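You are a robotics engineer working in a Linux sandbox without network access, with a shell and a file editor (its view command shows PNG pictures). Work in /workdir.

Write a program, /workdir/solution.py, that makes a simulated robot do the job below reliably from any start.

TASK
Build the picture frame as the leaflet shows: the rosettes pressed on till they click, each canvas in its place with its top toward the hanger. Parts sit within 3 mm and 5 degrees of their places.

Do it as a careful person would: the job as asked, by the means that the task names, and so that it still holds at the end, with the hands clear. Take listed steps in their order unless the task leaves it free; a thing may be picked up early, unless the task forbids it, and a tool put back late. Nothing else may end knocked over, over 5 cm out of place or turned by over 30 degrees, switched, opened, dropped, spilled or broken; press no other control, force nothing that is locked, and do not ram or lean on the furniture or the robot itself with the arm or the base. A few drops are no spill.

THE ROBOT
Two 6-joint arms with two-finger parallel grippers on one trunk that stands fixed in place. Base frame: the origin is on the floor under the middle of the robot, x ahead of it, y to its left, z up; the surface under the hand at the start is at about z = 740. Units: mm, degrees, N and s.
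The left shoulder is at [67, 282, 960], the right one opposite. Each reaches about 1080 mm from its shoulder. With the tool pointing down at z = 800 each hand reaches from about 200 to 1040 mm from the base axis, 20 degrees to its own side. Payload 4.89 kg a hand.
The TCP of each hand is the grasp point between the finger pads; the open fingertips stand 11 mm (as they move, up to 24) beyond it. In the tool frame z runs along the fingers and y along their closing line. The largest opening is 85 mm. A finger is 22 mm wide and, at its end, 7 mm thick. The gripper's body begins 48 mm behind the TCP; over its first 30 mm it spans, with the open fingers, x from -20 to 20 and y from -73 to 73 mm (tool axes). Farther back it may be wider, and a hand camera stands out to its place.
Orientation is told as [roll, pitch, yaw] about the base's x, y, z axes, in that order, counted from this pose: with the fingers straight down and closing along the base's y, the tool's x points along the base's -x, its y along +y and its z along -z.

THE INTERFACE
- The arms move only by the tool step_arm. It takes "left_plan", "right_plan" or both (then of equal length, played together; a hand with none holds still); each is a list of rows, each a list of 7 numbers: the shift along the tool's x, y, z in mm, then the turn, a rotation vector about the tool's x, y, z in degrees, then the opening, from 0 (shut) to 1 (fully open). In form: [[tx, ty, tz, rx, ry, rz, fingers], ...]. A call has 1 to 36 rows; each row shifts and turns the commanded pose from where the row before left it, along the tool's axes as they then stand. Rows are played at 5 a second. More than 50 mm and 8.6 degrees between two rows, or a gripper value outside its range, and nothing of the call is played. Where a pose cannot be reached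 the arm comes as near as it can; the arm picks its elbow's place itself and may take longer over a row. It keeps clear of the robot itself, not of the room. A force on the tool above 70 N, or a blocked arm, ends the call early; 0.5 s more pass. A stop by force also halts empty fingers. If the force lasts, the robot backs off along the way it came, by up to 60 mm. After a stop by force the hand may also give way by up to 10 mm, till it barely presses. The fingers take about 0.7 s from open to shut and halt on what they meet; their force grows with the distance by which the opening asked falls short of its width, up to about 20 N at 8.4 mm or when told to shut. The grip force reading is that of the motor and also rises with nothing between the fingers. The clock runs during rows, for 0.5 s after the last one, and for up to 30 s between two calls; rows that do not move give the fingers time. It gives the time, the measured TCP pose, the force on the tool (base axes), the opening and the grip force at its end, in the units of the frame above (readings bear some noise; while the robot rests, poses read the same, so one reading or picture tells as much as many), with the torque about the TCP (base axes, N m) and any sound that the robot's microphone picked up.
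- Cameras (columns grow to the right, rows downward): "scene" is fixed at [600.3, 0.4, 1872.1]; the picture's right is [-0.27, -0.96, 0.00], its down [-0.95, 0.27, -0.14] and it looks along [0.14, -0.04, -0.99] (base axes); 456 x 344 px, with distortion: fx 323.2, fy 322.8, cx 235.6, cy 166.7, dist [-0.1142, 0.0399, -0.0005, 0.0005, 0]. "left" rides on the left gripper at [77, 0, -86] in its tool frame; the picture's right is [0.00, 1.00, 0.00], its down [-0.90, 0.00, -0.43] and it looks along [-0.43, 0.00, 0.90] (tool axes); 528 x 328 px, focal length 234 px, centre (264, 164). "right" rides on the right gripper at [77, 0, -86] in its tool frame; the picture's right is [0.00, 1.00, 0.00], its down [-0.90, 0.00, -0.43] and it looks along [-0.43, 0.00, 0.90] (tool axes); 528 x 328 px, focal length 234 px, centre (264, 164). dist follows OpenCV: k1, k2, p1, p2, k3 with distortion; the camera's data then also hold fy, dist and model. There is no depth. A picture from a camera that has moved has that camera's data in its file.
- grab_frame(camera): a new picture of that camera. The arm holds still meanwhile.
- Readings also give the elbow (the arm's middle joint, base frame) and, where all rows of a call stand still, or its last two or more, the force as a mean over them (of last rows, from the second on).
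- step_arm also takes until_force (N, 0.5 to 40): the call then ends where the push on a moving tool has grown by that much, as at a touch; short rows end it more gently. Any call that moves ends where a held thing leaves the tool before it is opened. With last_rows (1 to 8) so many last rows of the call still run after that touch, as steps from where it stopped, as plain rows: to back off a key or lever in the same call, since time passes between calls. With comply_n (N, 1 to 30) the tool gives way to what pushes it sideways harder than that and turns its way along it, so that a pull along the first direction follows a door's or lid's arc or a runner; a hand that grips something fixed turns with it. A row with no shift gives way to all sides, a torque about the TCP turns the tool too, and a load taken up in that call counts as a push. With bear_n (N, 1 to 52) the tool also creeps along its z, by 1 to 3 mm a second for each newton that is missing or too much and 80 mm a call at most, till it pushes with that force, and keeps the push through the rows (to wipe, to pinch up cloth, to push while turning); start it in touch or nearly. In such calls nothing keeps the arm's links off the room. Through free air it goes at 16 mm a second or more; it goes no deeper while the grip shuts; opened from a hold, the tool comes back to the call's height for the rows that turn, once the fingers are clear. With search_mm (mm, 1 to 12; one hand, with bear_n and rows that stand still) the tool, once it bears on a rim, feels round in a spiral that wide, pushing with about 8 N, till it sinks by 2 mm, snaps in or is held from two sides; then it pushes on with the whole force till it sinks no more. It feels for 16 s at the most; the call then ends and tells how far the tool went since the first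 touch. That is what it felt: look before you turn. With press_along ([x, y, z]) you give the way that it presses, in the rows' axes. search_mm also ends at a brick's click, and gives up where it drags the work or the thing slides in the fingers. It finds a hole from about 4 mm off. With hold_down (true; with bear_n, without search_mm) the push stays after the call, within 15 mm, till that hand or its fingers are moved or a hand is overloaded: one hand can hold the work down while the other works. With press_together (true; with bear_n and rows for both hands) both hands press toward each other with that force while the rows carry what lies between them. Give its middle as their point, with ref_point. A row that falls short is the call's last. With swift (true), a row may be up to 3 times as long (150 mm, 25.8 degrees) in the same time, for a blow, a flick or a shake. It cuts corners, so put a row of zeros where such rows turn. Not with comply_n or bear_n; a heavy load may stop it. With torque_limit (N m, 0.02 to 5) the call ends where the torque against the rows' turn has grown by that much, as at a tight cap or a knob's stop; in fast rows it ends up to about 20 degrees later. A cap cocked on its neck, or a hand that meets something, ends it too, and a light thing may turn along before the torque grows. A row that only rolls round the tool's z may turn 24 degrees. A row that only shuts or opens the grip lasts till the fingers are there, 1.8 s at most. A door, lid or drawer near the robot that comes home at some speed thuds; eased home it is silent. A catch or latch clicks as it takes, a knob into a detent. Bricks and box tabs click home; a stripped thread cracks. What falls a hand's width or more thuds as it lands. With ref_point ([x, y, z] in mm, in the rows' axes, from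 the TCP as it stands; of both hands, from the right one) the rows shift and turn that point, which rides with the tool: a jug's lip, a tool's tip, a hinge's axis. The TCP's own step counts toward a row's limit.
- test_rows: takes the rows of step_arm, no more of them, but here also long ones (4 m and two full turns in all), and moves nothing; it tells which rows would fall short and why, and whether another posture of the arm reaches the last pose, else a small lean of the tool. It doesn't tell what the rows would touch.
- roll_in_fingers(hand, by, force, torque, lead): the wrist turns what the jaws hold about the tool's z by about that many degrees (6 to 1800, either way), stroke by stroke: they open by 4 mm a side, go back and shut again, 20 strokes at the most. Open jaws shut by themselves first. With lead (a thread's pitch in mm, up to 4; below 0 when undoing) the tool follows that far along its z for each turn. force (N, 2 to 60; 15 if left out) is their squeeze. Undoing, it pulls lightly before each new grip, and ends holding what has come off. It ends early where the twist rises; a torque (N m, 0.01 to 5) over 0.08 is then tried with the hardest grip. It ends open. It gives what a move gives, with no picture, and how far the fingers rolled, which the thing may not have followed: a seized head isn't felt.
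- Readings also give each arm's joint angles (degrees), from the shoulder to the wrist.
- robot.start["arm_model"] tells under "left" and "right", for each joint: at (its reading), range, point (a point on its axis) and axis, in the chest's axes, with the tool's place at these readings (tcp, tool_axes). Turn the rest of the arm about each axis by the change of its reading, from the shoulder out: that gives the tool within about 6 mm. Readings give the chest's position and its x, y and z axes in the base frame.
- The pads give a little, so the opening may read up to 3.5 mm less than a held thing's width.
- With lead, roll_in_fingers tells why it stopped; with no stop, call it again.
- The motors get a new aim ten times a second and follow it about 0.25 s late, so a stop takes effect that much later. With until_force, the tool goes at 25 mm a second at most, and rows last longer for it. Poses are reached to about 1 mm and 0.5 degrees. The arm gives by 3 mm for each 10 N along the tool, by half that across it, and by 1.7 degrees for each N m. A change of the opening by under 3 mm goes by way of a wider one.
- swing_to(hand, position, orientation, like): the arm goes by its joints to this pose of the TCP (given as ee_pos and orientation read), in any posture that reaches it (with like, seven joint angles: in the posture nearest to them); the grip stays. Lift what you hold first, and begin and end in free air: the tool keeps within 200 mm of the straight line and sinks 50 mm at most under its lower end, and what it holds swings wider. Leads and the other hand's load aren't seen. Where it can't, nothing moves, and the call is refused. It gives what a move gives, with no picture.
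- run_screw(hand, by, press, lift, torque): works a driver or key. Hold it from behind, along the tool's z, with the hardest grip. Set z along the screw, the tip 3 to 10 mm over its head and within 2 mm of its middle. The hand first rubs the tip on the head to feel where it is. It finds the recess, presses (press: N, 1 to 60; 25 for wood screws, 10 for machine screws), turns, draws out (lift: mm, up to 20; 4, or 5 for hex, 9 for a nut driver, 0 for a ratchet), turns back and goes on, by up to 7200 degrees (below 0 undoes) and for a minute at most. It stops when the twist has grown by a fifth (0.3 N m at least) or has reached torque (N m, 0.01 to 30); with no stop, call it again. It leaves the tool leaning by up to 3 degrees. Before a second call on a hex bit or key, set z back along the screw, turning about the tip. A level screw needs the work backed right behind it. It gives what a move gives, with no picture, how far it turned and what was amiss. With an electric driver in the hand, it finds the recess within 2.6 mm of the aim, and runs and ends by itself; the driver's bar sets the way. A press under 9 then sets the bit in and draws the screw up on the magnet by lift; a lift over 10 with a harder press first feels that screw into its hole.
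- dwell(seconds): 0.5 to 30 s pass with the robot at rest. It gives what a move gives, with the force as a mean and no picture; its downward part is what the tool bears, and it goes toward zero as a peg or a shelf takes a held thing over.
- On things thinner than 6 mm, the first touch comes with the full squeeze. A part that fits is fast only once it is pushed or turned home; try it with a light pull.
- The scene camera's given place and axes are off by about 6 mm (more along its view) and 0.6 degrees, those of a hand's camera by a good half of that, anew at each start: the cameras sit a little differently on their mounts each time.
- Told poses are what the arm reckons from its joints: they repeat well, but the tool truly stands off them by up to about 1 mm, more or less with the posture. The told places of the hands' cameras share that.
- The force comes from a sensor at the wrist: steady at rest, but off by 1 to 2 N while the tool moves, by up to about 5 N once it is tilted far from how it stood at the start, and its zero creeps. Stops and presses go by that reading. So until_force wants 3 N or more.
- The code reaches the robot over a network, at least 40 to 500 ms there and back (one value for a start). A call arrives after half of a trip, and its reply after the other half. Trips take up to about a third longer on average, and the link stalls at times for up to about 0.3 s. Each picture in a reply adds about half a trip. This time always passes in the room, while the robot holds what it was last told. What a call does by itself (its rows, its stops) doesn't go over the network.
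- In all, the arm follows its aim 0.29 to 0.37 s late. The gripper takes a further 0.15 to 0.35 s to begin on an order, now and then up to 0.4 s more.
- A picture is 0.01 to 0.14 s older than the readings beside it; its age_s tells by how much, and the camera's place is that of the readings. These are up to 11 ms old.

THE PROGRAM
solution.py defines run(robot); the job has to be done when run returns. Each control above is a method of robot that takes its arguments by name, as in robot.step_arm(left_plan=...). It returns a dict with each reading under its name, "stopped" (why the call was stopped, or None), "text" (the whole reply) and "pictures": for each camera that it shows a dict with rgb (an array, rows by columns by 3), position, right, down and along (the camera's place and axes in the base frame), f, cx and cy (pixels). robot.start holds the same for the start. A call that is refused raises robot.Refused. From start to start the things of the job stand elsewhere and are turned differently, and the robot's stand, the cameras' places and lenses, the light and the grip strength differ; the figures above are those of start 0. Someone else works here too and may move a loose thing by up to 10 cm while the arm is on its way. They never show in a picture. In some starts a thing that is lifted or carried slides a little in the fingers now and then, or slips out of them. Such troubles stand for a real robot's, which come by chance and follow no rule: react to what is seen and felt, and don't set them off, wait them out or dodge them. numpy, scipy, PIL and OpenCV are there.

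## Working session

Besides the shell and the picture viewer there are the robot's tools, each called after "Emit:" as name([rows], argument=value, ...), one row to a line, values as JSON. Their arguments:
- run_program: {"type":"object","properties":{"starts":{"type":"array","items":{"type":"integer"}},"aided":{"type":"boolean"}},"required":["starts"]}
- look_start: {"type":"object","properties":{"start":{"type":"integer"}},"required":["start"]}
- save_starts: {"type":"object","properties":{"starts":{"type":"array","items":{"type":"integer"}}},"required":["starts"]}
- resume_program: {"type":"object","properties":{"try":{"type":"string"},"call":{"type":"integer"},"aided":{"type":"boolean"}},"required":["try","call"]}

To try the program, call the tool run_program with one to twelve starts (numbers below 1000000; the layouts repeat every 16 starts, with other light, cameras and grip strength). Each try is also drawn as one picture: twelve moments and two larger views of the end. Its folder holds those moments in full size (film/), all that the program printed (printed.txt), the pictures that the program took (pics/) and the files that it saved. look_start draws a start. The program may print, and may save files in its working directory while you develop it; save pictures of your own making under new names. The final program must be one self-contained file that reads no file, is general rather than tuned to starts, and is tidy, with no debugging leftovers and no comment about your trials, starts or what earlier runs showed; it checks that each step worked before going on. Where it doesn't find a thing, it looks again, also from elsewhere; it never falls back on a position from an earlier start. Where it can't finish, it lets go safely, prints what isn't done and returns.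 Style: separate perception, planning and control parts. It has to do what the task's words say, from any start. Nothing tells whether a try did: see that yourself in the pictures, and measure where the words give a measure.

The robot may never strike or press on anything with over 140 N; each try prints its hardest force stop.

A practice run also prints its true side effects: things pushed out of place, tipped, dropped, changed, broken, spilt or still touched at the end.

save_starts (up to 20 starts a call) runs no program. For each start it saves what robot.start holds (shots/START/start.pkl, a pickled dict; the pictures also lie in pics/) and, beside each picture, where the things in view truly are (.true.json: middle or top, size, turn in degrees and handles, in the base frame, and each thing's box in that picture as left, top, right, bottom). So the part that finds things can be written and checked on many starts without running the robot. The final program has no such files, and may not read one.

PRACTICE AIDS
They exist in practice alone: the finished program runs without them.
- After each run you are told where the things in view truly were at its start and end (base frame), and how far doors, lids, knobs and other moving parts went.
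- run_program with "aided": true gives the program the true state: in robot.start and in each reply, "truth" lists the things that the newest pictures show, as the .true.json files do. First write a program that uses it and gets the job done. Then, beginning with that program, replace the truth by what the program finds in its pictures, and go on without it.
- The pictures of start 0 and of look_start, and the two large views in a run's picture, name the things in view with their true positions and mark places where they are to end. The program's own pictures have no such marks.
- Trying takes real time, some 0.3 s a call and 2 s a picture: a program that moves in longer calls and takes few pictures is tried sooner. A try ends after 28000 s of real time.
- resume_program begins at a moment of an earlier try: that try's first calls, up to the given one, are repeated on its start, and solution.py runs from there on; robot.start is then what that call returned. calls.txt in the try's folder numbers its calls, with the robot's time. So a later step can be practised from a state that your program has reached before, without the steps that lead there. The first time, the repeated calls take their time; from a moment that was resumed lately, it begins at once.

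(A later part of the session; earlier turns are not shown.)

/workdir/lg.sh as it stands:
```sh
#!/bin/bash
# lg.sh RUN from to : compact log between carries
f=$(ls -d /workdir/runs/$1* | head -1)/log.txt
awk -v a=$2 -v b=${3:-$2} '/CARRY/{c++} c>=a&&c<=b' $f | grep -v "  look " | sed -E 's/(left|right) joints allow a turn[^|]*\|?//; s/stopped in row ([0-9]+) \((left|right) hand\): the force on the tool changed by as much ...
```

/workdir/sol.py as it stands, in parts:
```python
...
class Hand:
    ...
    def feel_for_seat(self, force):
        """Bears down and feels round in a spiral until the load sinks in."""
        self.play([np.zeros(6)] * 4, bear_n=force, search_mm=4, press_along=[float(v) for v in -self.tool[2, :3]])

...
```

```bash
cd /workdir; mkdir -p bak && cp -r src bak/src_011; cat > sm.py <<'EOF'
"""sm.py RUN : one line per carry"""
import sys,glob,re
for d in sorted(glob.glob(f'/workdir/runs/{sys.argv[1]}*')):
    print('==',d.split('/')[-1]); blocks=open(d+'/log.txt').read().split('CARRY ')
    for i,b in enumerate(blocks[1:],1):
        h=b.split('\n')[0]; m=re.match(r'(.*?) \[.*?\] (left|right) (.*?) slack \S+ -> (.*) cost',h)
        ev=[]
        for l in b.split('\n')[1:]:
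            if 'search_mm' in l: ev.append('S'+(re.search(r'first touch: \[(.*?)\]',l).group(1).replace(' ','') if 'first touch: [' in l else '?'))
            if 'snap' in l: ev.append('snap')
            if 'thud' in l: ev.append('THUD')
            if 'passed its limit' in l: ev.append('FORCE')
            if 'out of reach' in l: ev.append('REACH')
            if ' height ' in l: ev.append('h'+l.split()[-1])
            if 'SETBACK' in l: ev.append('!'+l.split('SETBACK ')[1][4:40]+'!')
            if ' fitted ' in l:
                mm=re.search(r'sup (\S+) moved \[(.*?)\]',l); v=[float(x) for x in mm.group(2).split()]; ev.append(f'V{mm.group(1)}({v[0]:.1f},{v[1]:.1f},{v[2]:.1f},{v[5]:.1f})')
        sup=[float(x) for x in re.findall(r'held .*? sup (\S+)',b)]; bs=[float(x) for x in re.findall(r'board board .*? sup (\S+)',b)]; ly=[float(x) for x in re.findall(r'lying .*? sup (\S+)',b)]
        line=f"{i:2d} {m.group(1)[:13]:13s} {m.group(2)[0]} {m.group(3).replace(' side-0','').replace(' side0','').replace('yaw','y').replace('lean','l')}{' *' if 'spot' in m.group(4) else ''} m{b.count(' miss ')} sup {min(ly,default=0):.2f}/{min(sup,default=0):.2f}/{min(bs,default=0):.2f} "+' '.join(ev)
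        if len(sys.argv)<3 or re.search(r' S|!|THUD|FORCE|REACH',line): print(line[:260])
EOF
python3 sm.py 011
```

```text
== 011_start0
 1 long rail     l x-41 y0 l7 w23 m3 sup 0.59/0.71/0.94 h0.2 h1.8 V0.91(-0.5,-0.6,-0.0,0.0)
 2 long rail     r x88 y0 l37 w23 m3 sup 0.62/0.41/0.87 h-0.5 h0.5 V0.79(-0.7,0.1,-0.3,0.2)
 3 short rail    r x0 y0 l0 w23 m1 sup 0.68/0.62/0.48 h0.6 h0.2 V0.78(-0.1,-0.2,0.3,-0.2)
 4 short rail    r x-18 y0 l-15 w23 m10 sup 0.93/0.32/0.64 h5.9 S-1.0,0.3,-3.9 h2.8 h1.7 h1.7 V0.91(0.0,0.4,0.7,-0.4)
 5 rosette       r x0 y0 l0 w21 m2 sup 0.86/0.96/0.83 snap h1.0 V0.71(0.9,-0.6,0.0,1.8)
 6 rosette       r x0 y90 l-7 w21 m2 sup 0.81/0.89/0.84 snap h1.2 V0.93(0.5,1.1,0.0,-2.3)
 7 rosette       r x-1 y0 l7 w21 m1 sup 0.82/0.83/0.77 h2.2 h2.2 snap V0.65(-0.3,-0.8,0.0,-5.9)
 8 rosette       l x2 y45 l-15 w21 m3 sup 0.77/1.00/0.67 snap h1.4 V0.97(0.2,0.3,0.0,-0.6)
 9 long divider  l x-59 y-5 l-29 side21 w8 * m0 sup 0.72/0.97/0.00 
10 long divider  r x-1 y0 l7 w8 m8 sup 0.80/0.75/0.64 h2.7 S0.1,-0.5,-0.9 h3.1 h2.9 S-0.1,-0.5,-0.1 h3.2 h3.0 S-2.9,1.9,-0.1 h2.8 h2.3 h3.1 !long divider does not go in!
== 011_start15
 1 long rail     l x-41 y0 l7 w23 m5 sup 0.62/0.55/0.91 h1.3 h0.9 V0.75(-0.5,-0.1,-0.1,-0.1)
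 2 long rail     r x-48 y0 l-15 w23 m11 sup 0.56/0.38/0.64 h1.0 h4.1 h4.5 S-0.9,0.5,-7.5 h2.6 h0.6 h0.5 V0.50(-0.2,-0.1,0.2,-0.0)
 3 short rail    r x0 y180 l0 w23 m5 sup 0.81/0.67/0.71 h6.7 S-3.3,2.5,-6.2 h0.7 V0.92(-0.1,-0.2,0.4,0.0)
 4 short rail    r x19 y0 l7 w23 m1 sup 0.85/0.61/0.74 h0.9 h1.1 V0.81(0.0,-0.4,0.2,-0.2)
 5 rosette       r x0 y0 l0 w21 m3 sup 0.87/0.97/0.71 snap h1.3 V0.73(0.1,0.6,-0.0,-0.1)
 6 rosette       r x0 y0 l0 w21 m4 sup 0.82/0.97/0.83 snap h1.3 V0.87(0.2,-0.2,-0.0,0.4)
 7 rosette       r x0 y0 l0 w21 m3 sup 0.83/1.00/0.80 snap h1.1 V0.70(0.3,0.8,0.0,4.5)
 8 rosette       l x-2 y-135 l-15 w21 m3 sup 0.83/0.87/0.62 snap h0.6 V0.97(-0.2,-0.5,0.0,-4.1)
 9 long divider  r x-59 y0 l-30 w8 m4 sup 0.81/0.52/0.60 h1.0 h1.1 V1.00(0.0,-0.2,0.5,-0.0)
10 short divider r x-21 y0 l0 w8 m15 sup 1.00/0.16/0.60 h15.5 S0.6,0.7,-7.4 h8.6 h5.3 S-1.5,0.4,-1.6 h4.2 FORCE h26.7 S-4.1,0.9,-1.3 h16.6 h12.4 S-3.1,8.0,-0.6 h10.5 !left short divider does not go in!
== 011_start7
 1 long rail     l x-41 y0 l7 w23 m2 sup 0.53/0.55/0.94 h2.2 h1.9 V0.76(-0.3,-0.1,0.1,0.0)
 2 long rail     r x48 y180 l-15 w23 m3 sup 0.67/0.37/0.85 h1.2 h0.3 V0.74(-0.3,-0.0,-0.2,0.1)
 3 short rail    r x0 y0 l0 w23 m3 sup 0.56/0.64/0.56 h0.9 h1.0 V0.75(-0.1,0.1,0.3,-0.3)
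 4 short rail    r x-7 y-32 l37 w23 * m0 sup 0.81/0.72/0.00 
 5 short rail    l x0 y0 l0 w23 m3 sup 0.85/0.68/0.53 h7.9 S-0.5,-0.3,-1.3 h0.9 V0.91(-0.7,0.6,0.1,0.1)
 6 rosette       r x0 y0 l0 w21 m3 sup 0.80/1.00/0.78 snap h1.5 V0.93(0.9,0.2,0.0,-0.9)
 7 rosette       r x0 y0 l0 w21 m1 sup 0.81/0.95/0.75 snap h0.7 V0.76(0.7,-0.1,0.0,-0.5)
 8 rosette       r x0 y0 l0 w21 m0 sup 0.01/0.00/0.00 !rosette is not where it was!
 9 rosette       r x0 y0 l0 w21 m3 sup 0.82/1.00/0.77 snap h1.1 V0.60(0.2,-1.6,-0.0,-1.3)
10 rosette       l x3 y0 l-15 w21 m2 sup 0.82/0.88/0.72 snap h1.8 V0.81(0.5,0.4,0.0,0.6)
11 long divider  r x-60 y3 l-22 side-16 w8 * m0 sup 0.85/0.93/0.00 
12 long divider  r x0 y0 l0 w8 m8 sup 0.84/0.70/0.71 h2.1 h3.1 h2.3 h3.2 h2.7 S-3.6,1.1,-0.5 h3.4 h5.3 S-3.1,2.6,-2.7 h3.0 !long divider does not go in!
== 011_start9
 1 long rail     l x-41 y0 l7 w23 m4 sup 0.58/0.62/0.90 h1.8 h2.7 h1.7 h2.0 V0.72(-0.5,-0.1,0.1,-0.1)
 2 long rail     l x-50 y0 l0 w23 m3 sup 0.54/0.75/0.91 h1.8 h2.3 V0.34(0.7,0.1,-0.5,0.0)
 3 short rail    r x0 y0 l0 w23 m2 sup 0.62/0.78/0.52 h2.1 h2.1 V0.87(-0.2,0.2,0.5,-0.1)
 4 short rail    r x-38 y0 l-15 w23 m3 sup 0.99/0.37/0.70 h0.7 h1.1 V0.94(0.1,0.5,0.2,-0.1)
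 5 rosette       r x0 y0 l0 w21 m4 sup 0.88/0.83/0.81 snap h0.9 V0.82(0.8,-0.5,0.0,1.8)
 6 rosette       r x-1 y0 l7 w21 m1 sup 0.86/0.96/0.79 snap h1.6 V1.00(0.6,0.1,0.0,1.0)
 7 rosette       l x1 y0 l-7 w21 m2 sup 0.61/0.90/0.73 snap h1.1 V0.83(0.3,0.1,0.0,-4.7)
 8 rosette       r x-1 y135 l-7 w21 m1 sup 0.89/0.95/0.76 snap h1.0 V0.90(-0.8,0.3,0.0,0.3)
 9 long divider  r x-1 y180 l-7 w8 m1 sup 0.99/0.75/0.80 h3.9 S-5.3,-4.2,-3.8 h1.7 V0.91(-0.6,-1.0,0.3,-0.1)
10 short divider r x-21 y0 l0 w8 m2 sup 1.00/0.80/0.70 h7.0 S-2.0,-0.7,-6.5 h1.0 V1.00(-1.4,-0.6,0.1,0.0)
11 short divider r x-28 y0 l0 w8 m11 sup 1.00/0.80/0.63 h6.5 S-3.1,0.6,-5.8 h3.8 h7.9 S-3.4,0.0,-6.2 h1.4 V1.00(-0.5,0.5,0.1,-0.2)
12 hill canvas   l x0 y0 l0 w50 m2 sup 0.97/0.81/0.74 h9.3 S0.4,0.7,-0.2 h2.6 V0.95(1.1,-1.3,-0.8,-0.1)
13 palm canvas   l x0 y0 l0 w50 m0 sup 0.02/0.00/0.00 !palm canvas is not where it was!
14 palm canvas   l x0 y0 l0 w50 m0 sup 0.74/0.00/0.00 !palm canvas lies the other way up!
15 palm canvas   l x0 y0 l0 w50 m0 sup 1.00/0.00/0.00 !palm canvas lies the other way up!
16 palm canvas   l x0 y0 l0 w50 m2 sup 0.89/0.95/0.69 h3.1 h2.7 V0.81(1.0,-0.2,0.1,0.2)
17 poppy canvas  l x0 y0 l0 w50 m6 sup 0.78/0.83/0.54 h9.0 S1.7,1.5,-0.1 h11.2 h9.8 S0.6,3.4,-0.3 h9.6 h3.7 h3.7 V0.74(-0.7,-1.0,1.5,0.2)
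18 cat canvas    l x-2 y0 l7 w50 m6 sup 0.67/0.86/0.52 h3.6 h3.8 V0.93(-0.2,0.3,-0.0,-0.2)
19 sunflower can l x2 y0 l-7 w50 m15 sup 0.86/0.60/0.58 h3.7 h8.2 h4.1 h11.2 h4.1 h8.7 h4.0 h8.6 !sunflower canvas does not go in!
```

```bash
cd /workdir && ./lg.sh 011_start0 9 10 | cut -c1-210 | head -62
```

```text
[195] CARRY long divider [1042.77 39.13] left x-59 yaw-5 lean-29 side21 w8 slack 7.0 -> ('spot',array([760.,-20.]),-90) cost 5.00 real 529s
[196] 15 t 376.2 [1030.9,108.8,815.9] [22.8,-28.1,-97.5] F [-1.7,-2.2,0.1] gap 14.8 
[197] lying long divider [62] sup 0.89 moved [-1.23 1.53 0. 0. 0. 0. ] at [1041.32 37.8 740. ] 93.7
[198] 2 t 377.6 [1029.7,107.9,798.8] [22.9,-28.1,-97.5] F [-1.7,-2.0,0.5] gap 14.8 
[199] 6 {uf8} t 379.5 [1029.7,108.1,770.9] [22.9,-28.1,-97.5] F [-1.5,-2.2,0.1] gap 14.8 
[200] lying long divider [63] sup 0.72 moved [-0.36 -0.25 0. 0. 0. 0. ] at [1041.59 37.46 740. ] 93.7
[201] 1 t 380.9 [1029.7,108.1,771.0] [22.9,-28.1,-97.5] F [-1.6,-2.0,0.6] gap 8.2 
[202] 4 t 382.4 [1029.4,108.0,812.9] [22.8,-28.1,-97.5] F [-1.7,-2.1,-0.3] gap 8.2 
[203] 10 t 385.3 [759.8,50.9,813.5] [0.0,-29.9,-89.9] F [-1.8,-0.1,-0.7] gap 8.2 
[204] held long divider [64] sup 0.97 moved [-0.35 -0.26 1.03 0.41 -0.3 -0.11] at [759.61 -19.88 782.38] -90.1
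[205] 2 t 386.6 [761.4,50.2,796.2] [-0.6,-29.7,-89.7] F [-1.4,-0.3,0.0] gap 8.2 
[206] 5 {uf6} t 388.4 [761.3,49.9,775.3] [-0.6,-29.7,-89.7] F [-1.5,-0.1,-0.1] gap 8.2 
[207] 3 {uf4} t 390.0 [761.5,50.1,771.7] [-0.6,-29.8,-89.7] F [-1.9,-0.2,0.7] gap 8.2 TOUCH@3
[208] 1 t 391.4 [761.5,50.1,771.8] [-0.6,-29.8,-89.7] F [-1.8,-0.3,0.1] gap 15.2 
[209] 4 t 392.9 [760.8,50.3,808.3] [-0.6,-29.8,-89.7] F [-1.6,-0.3,-0.7] gap 15.2 
[209] CARRY long divider [760. -20.] right x-1 yaw0 lean7 side0 w8 slack 14.0 -> long divider cost 0.14 real 560s
[210] 32 t 400.2 [558.8,560.5,1000.5] [0.0,-0.3,0.1] F [0.4,-0.7,0.2] gap 85.0 
[211] 34 t 407.8 [759.4,-21.8,814.2] [-0.2,7.3,-90.0] F [0.5,-0.5,0.3] gap 21.4 
[212] lying long divider [65] sup 0.80 moved [0.52 0.47 0. 0. 0. 0.05] at [760.47 -20.52 740. ] -89.9
[213] 2 t 409.2 [761.2,-22.4,797.0] [0.3,7.6,-89.9] F [0.7,0.5,0.3] gap 21.4 
[214] 6 {uf8} t 411.1 [760.5,-22.7,769.7] [-0.2,7.8,-90.0] F [0.7,-0.2,0.4] gap 21.4 
[215] lying long divider [66] sup 1.00 moved [-0.15 0.19 0. 0. 0. 0. ] at [760.65 -20.37 740. ] -89.9
[216] 1 t 412.7 [760.5,-22.6,769.7] [-0.3,7.3,-90.0] F [0.7,-0.3,0.5] gap 8.2 
[217] 4 t 414.2 [760.2,-22.8,812.7] [-0.3,7.3,-90.0] F [0.1,-0.4,0.1] gap 8.2 
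[218] 5 t 415.9 [893.9,-52.5,811.6] [-0.2,7.6,-90.0] F [0.4,-0.1,0.1] gap 8.2 
[219] held long divider [67] sup 0.83 moved [-0.64 -0.01 1.17 -0.07 0.79 0. ] at [893.79 -49.54 783.07] -89.9
[219] board board [67] sup 0.70 moved [-1.12 0.4 -0.19 0.26 0.15 -0.13] at [893.78 -48.72 739.57] -90.0
[220] 3 t 417.7 [893.8,-51.3,793.6] [0.3,7.0,-89.9] F [0.6,-0.1,0.1] gap 8.2 
[220] miss [0.17 0.04 0.96] 0.19
[221] 10 {uf5.0} t 420.6 [894.0,-51.0,778.0] [0.3,7.1,-89.9] F [0.5,-0.7,1.2] gap 8.2 TOUCH@10
[221] height 2.7
[222] 4 {'bear_n': 10,'search_mm': 4,'press_along': [-0.12360147674049271,-0.005195814135530941,0.9923183352448138]} t 437.9 [894.3,-51.6,776.9] [0.8,7.0,-89.4] F [2.4,2.3,9.4] gap 8.2 the right tool went since
[223] held long divider [68] sup 0.90 moved [-0.05 0.03 1.15 -0.16 0.28 -0.18] at [894.69 -48.9 749.49] -89.6
[223] height 3.1
[224] 4 t 439.6 [893.8,-52.7,805.8] [0.2,6.6,-90.0] F [0.9,-0.1,0.1] gap 8.2 
[225] held long divider [69] sup 0.75 moved [-0.04 -0.03 -0. -0.05 0.33 0.15] at [893.9 -50.14 778.37] -90.0
[225] board board [69] sup 0.65 moved [ 0.08 1.43 0.4 -0.03 -0.06 -0.15] at [895.21 -48.8 739.98] -90.2
[226] 2 t 441.2 [895.3,-51.2,792.5] [0.7,6.5,-89.9] F [0.3,0.6,0.5] gap 8.2 
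[226] miss [0.42 0.05 0.59] 0.35
[227] 3 t 442.5 [894.1,-50.6,792.4] [0.7,6.5,-89.9] F [0.5,-0.4,0.1] gap 8.2 
[227] miss [-0.78 0.65 0.49] 0.35
[228] 3 t 443.8 [895.5,-51.4,791.4] [0.7,6.5,-89.9] F [0.8,-0.4,0.4] gap 8.2 
[228] miss [ 0.62 -0.15 -0.51] 0.35
[229] 3 t 445.1 [895.3,-51.4,791.2] [0.7,6.5,-89.9] F [0.4,-0.4,0.4] gap 8.2 
[229] miss [ 0.42 -0.15 -0.71] 0.35
[230] 3 t 446.5 [895.1,-51.4,792.5] [0.7,6.5,-89.9] F [0.5,-0.2,0.5] gap 8.2 
[230] miss [ 0.22 -0.15 0.59] 0.35
[231] 10 {uf5.0} t 449.3 [895.1,-51.6,777.1] [0.7,6.6,-89.9] F [0.1,-0.9,1.2] gap 8.2 TOUCH@10
[231] height 2.9
[232] 4 {'bear_n': 10,'search_mm': 4,'press_along': [-0.11493715049286662,-0.012136035907051847,0.993298629853602]} t 466.6 [895.0,-52.1,776.8] [1.1,6.5,-90.0] F [2.9,2.4,8.6] gap 8.2 the right tool went since 
[233] held long divider [70] sup 1.00 moved [-0.26 0.01 0.2 -0.05 0.31 0.12] at [895.54 -49.34 749.58] -90.0
[233] height 3.2
[234] 4 t 468.4 [894.1,-52.9,805.8] [0.9,6.5,-90.0] F [0.5,-0.5,-0.2] gap 8.2 
[235] held long divider [71] sup 0.94 moved [-0.05 -0.04 0.07 -0.08 0.14 -0.09] at [894.46 -50.09 778.64] -90.1
[235] board board [71] sup 0.68 moved [ 0.27 -0.08 -0.08 -0.01 0.02 -0.09] at [895.13 -49.07 739.9 ] -90.3
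[236] 2 t 469.9 [894.9,-51.3,792.3] [0.2,5.8,-90.1] F [0.5,-0.4,0.9] gap 8.2 
[236] miss [-0.17 0.21 0.71] 0.31
[237] 10 {uf5.0} t 472.8 [895.4,-51.3,776.8] [0.2,6.2,-90.1] F [0.5,-0.5,0.8] gap 8.2 TOUCH@10
[237] height 3.0
[238] 4 {'bear_n': 10,'search_mm': 4,'press_along': [-0.10799935570602287,-0.0034702344693359824,0.9941449072644348]} t 490.1 [892.7,-49.2,776.7] [0.5,5.6,-89.3] F [4.9,-1.1,6.7] gap 8.2 the right tool went sin
[239] held long divider [72] sup 0.81 moved [ 0.11 0.08 -0. 0.16 0.59 -0.28] at [892.93 -46.95 749.5 ] -89.6
[239] height 2.8
```

```bash
cd /workdir && ./lg.sh 011_start9 19 | grep -v miss | cut -c1-190 | head -24; ./lg.sh 011_start15 10 | grep -v miss | cut -c1-190 | head -24
```

```text
[349] CARRY sunflower canvas [698.67 376.08] left x2 yaw0 lean-7 side0 w50 slack 14.0 -> sunflower canvas cost 0.29 real 1166s
[350] 10 t 687.1 [699.2,378.2,818.6] [0.1,-7.4,-54.7] F [0.1,0.6,1.4] gap 63.6 
[351] lying sunflower canvas [108] sup 0.86 moved [-0.22 0.29 0. 0. 0. 0.14] at [698.78 376.43 740. ] -54.4
[351] motif sunflower canvas [0.94 0.95]
[352] 2 t 688.6 [697.8,376.7,799.1] [0.0,-7.3,-54.2] F [0.0,0.7,1.7] gap 63.6 
[353] 6 {uf8} t 690.6 [697.6,377.7,770.5] [0.2,-7.7,-54.8] F [-0.2,1.1,2.3] gap 63.6 
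[354] lying sunflower canvas [109] sup 0.92 moved [0.41 0.02 0. 0. 0. 0.11] at [699.03 376.1 740. ] -54.2
[354] motif sunflower canvas [0.94 0.95]
[355] 1 t 693.1 [697.6,377.8,770.7] [0.2,-7.7,-54.8] F [0.0,0.9,2.0] gap 49.9 
[356] 4 t 694.7 [697.8,378.0,813.1] [-0.4,-7.5,-54.7] F [0.2,1.1,1.1] gap 49.9 
[357] 14 t 698.2 [868.3,-17.0,813.0] [0.3,-6.9,-88.8] F [-0.4,0.9,1.3] gap 49.9 
[358] held sunflower canvas [110] sup 0.98 moved [ 0.2 0.04 -0.64 0.07 -0.4 0.21] at [868.52 -18.97 781.83] -88.5
[358] board board [110] sup 0.70 moved [ 0.73 0.66 -0.51 -0.41 -0.38 -0.69] at [836.04 60.15 739.91] -89.6
[359] 3 t 700.1 [865.6,-17.2,795.1] [0.0,-7.4,-89.7] F [-0.3,0.7,1.8] gap 49.9 
[360] 6 {uf5.0} t 702.1 [865.9,-17.2,785.2] [0.0,-7.4,-89.8] F [0.1,0.3,2.8] gap 49.9 
[360] height 3.7
[361] held sunflower canvas [111] sup 0.65 moved [ 1.49 -0.77 2.19 -0.66 -3.96 -1.22] at [865.15 -20.92 756.25] -90.8
[361] held sunflower canvas [111] sup 0.65 moved [ 1.5 -0.77 2.18 -0.66 -3.98 -1.22] at [865.15 -20.94 756.23] -90.8
[361] held sunflower canvas [111] sup 0.69 moved [ 0.06 -0.05 -3.3 -0.08 -9.16 -0.46] at [865.87 -19.52 750.74] -90.0
[361] height 8.2
[362] 3 t 703.9 [865.3,-17.0,813.4] [0.0,-7.4,-89.8] F [-0.4,0.5,1.1] gap 49.9 
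[363] held sunflower canvas [112] sup 0.98 moved [-1.73 0.71 -1.97 0.57 4.01 1.23] at [865.28 -19.15 782.34] -89.6
[363] board board [112] sup 0.66 moved [-0.25 -0.55 -0.65 0.05 -0.12 -0.08] at [835.49 60.4 739.26] -89.7
[364] 3 t 705.9 [866.0,-16.8,794.8] [-0.4,-7.8,-89.7] F [-0.3,0.3,1.5] gap 49.9 
[228] CARRY short divider [ 886.33 -369.31] right x-21 yaw0 lean0 side0 w8 slack 14.0 -> left short divider cost 0.23 real 586s
[229] 31 t 420.1 [867.0,-363.9,812.6] [0.0,0.2,-16.6] F [0.2,0.0,0.5] gap 21.9 
[230] lying short divider [69] sup 1.00 moved [ 0.45 -0.06 0. 0. 0. -0.02] at [ 885.91 -369.12 740. ] 163.0
[231] 2 t 421.4 [866.2,-361.9,796.9] [-0.1,0.2,-17.0] F [-0.2,0.1,0.6] gap 21.9 
[232] 6 {uf8} t 423.2 [865.7,-363.2,768.6] [0.0,0.2,-17.0] F [0.2,-0.5,0.8] gap 21.9 
[233] lying short divider [70] sup 1.00 moved [-0.28 -0.08 0. 0. 0. 0.01] at [ 886.2 -369.12 740. ] 163.0
[234] 1 t 424.7 [865.6,-363.1,768.7] [0.0,-0.3,-17.0] F [-0.1,-0.4,0.9] gap 8.0 
[235] 4 t 426.2 [866.0,-363.5,811.3] [0.0,0.1,-17.0] F [0.3,-0.3,0.0] gap 8.0 
[236] 29 t 432.7 [879.4,-86.7,810.8] [-0.4,0.2,176.1] F [0.2,-0.2,0.4] gap 8.0 
[237] held short divider [71] sup 1.00 moved [-0.79 0.08 1.44 0. 0.39 -0.08] at [858.97 -85.19 783.54] 176.0
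[237] board board [71] sup 0.69 moved [-0.43 0.19 -0.26 -0.06 0.04 0.03] at [859.5 -45.76 739.46] 86.3
[238] 3 t 434.4 [877.7,-86.9,791.6] [0.0,-0.3,176.0] F [0.0,0.2,0.6] gap 8.0 
[239] 10 {uf5.0} t 435.8 [877.8,-87.4,789.5] [0.0,-0.3,176.0] F [-0.1,0.1,1.9] gap 8.0 TOUCH@5
[239] height 15.5
[240] 4 {'bear_n': 10,'search_mm': 4,'press_along': [0.00523596383141958,-0.0,0.9999862922474269]} t 440.0 [878.9,-86.6,781.9] [0.2,-1.0,176.5] F [-0.4,-0.3,1.6] gap 8.0 the right tool went 
[241] held short divider [72] sup 0.88 moved [-1.69 -0.1 -1.37 0.02 2.61 -0.03] at [859.53 -85.51 753.71] 176.5
[241] height 8.6
[242] 3 t 441.4 [878.8,-86.6,812.0] [0.2,-1.0,176.5] F [0.1,-0.3,-0.1] gap 8.0 
[243] held short divider [73] sup 1.00 moved [ 1.84 0.11 0.97 0.15 -3.14 0.15] at [857.55 -85.51 784.72] 176.6
[243] board board [73] sup 0.69 moved [-0.1 -0.21 0.13 0.02 -0.03 0.01] at [859.71 -45.87 739.59] 86.3
[244] 3 t 443.1 [878.3,-86.7,791.2] [-0.1,0.1,176.6] F [0.1,-0.2,0.1] gap 8.0 
[245] 3 t 444.4 [878.5,-86.9,792.3] [-0.1,0.1,176.6] F [0.1,-0.1,0.5] gap 8.0 
[246] 3 t 445.7 [877.2,-86.9,791.6] [-0.1,0.1,176.6] F [0.4,-0.2,0.7] gap 8.0 
[247] 3 t 447.0 [878.3,-87.2,791.5] [-0.1,0.1,176.6] F [0.0,0.0,0.3] gap 8.0 
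```

```bash
cd /workdir && python3 dv.py 011_start9 1.5 2 110 111 110p 111p && cp tmp/a.png tmp/b.png && python3 dv.py 011_start15 1.5 2 71 72 71p 72p
```

```text
(no output)
```

View /workdir/tmp/b.png

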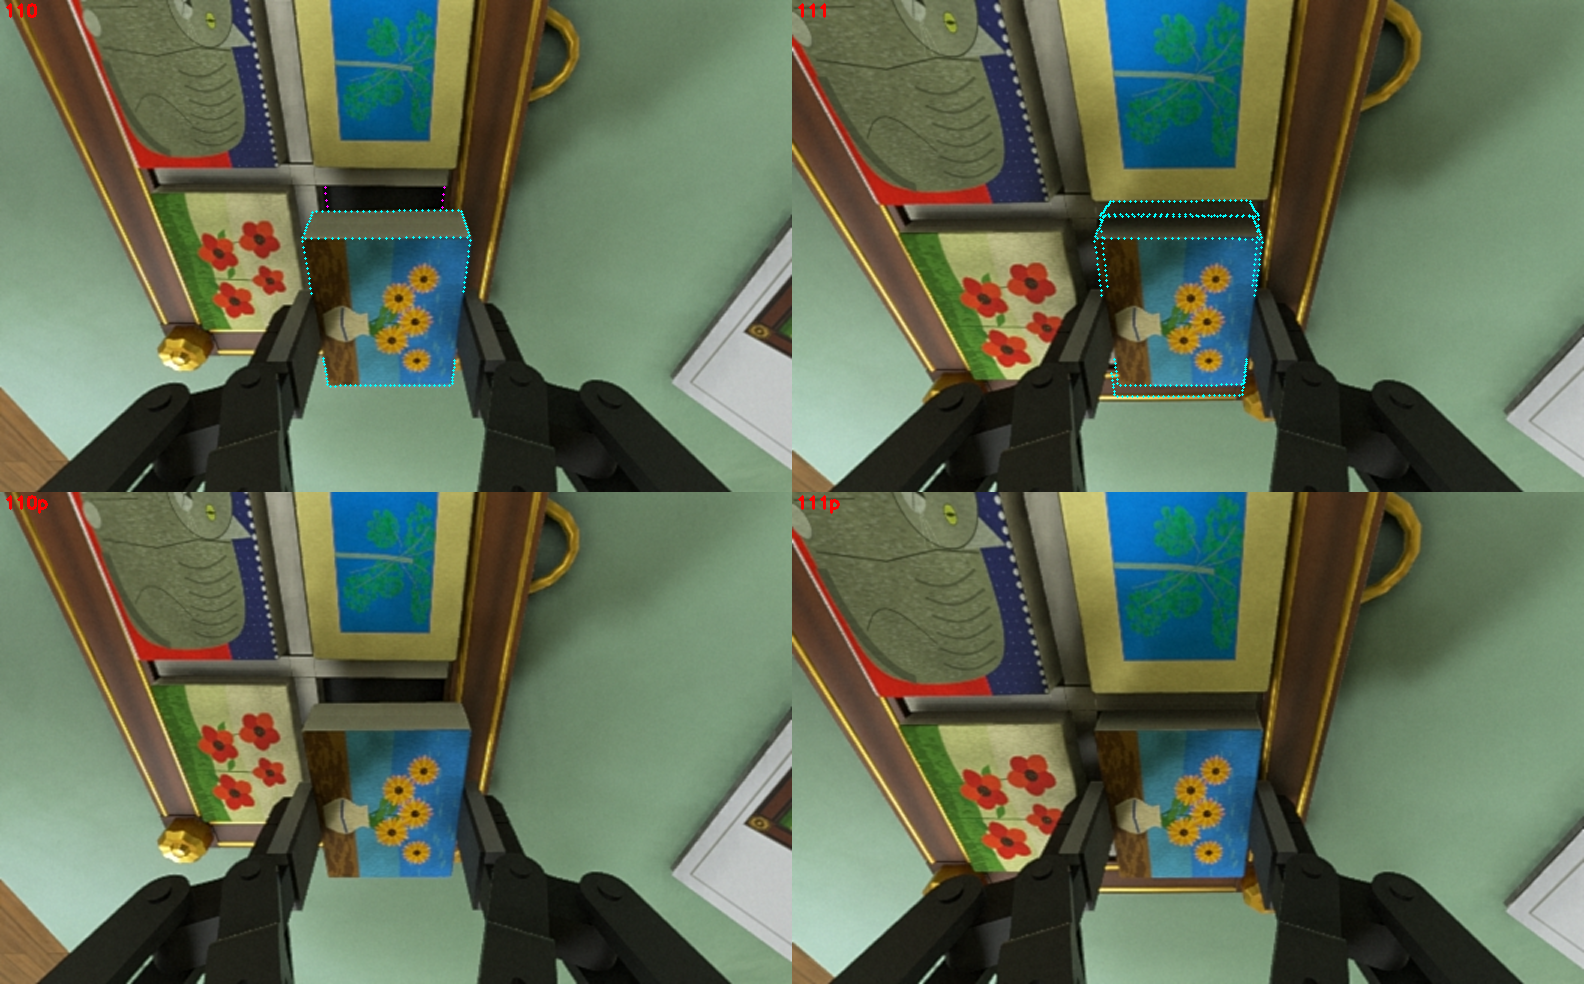

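View /workdir/tmp/a.png

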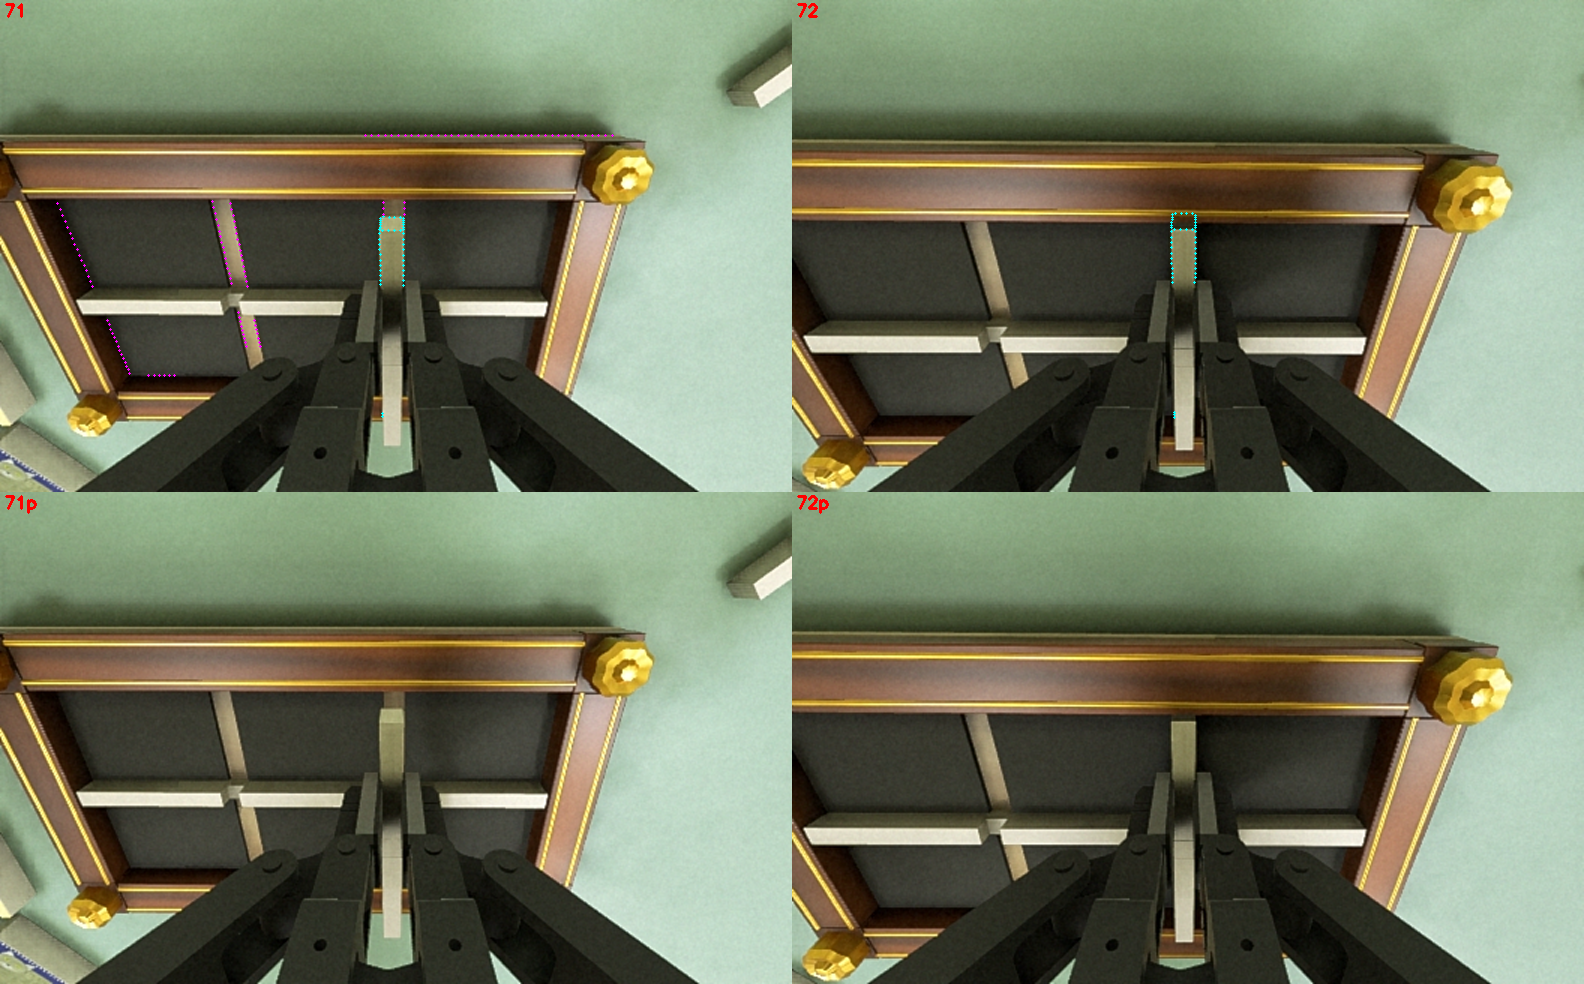

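```bash
cd /workdir; ls; wc -l src/*; cat build.sh
```

```text
bak
build.sh
dv.py
ex1.py
lg.sh
pics
runs
shots
show.py
sm.py
sol.py
solution.py
src
start0
tmp
xlib.py
  161 src/a_geometry.py
  188 src/b_kit.py
  519 src/c_perception.py
  355 src/d_planning.py
   72 src/dev.py
  137 src/e_control.py
   23 src/exp.py
  250 src/f_job.py
   56 src/motifs.txt
 1761 total
#!/bin/bash
# build.sh [dev tail ...]
cd /workdir
python3 - "$@" <<'P'
import sys,glob
s=''.join(open(f).read() for f in sorted(glob.glob('src/[a-g]_*.py'))).replace('#MOTIFS#',open('src/motifs.txt').read())
open('sol.py','w').write(s.rstrip()+'\n')
open('solution.py','w').write(s.rstrip()+'\n'+''.join('\n\n'+open(f).read() for f in sys.argv[1:]))
P
```

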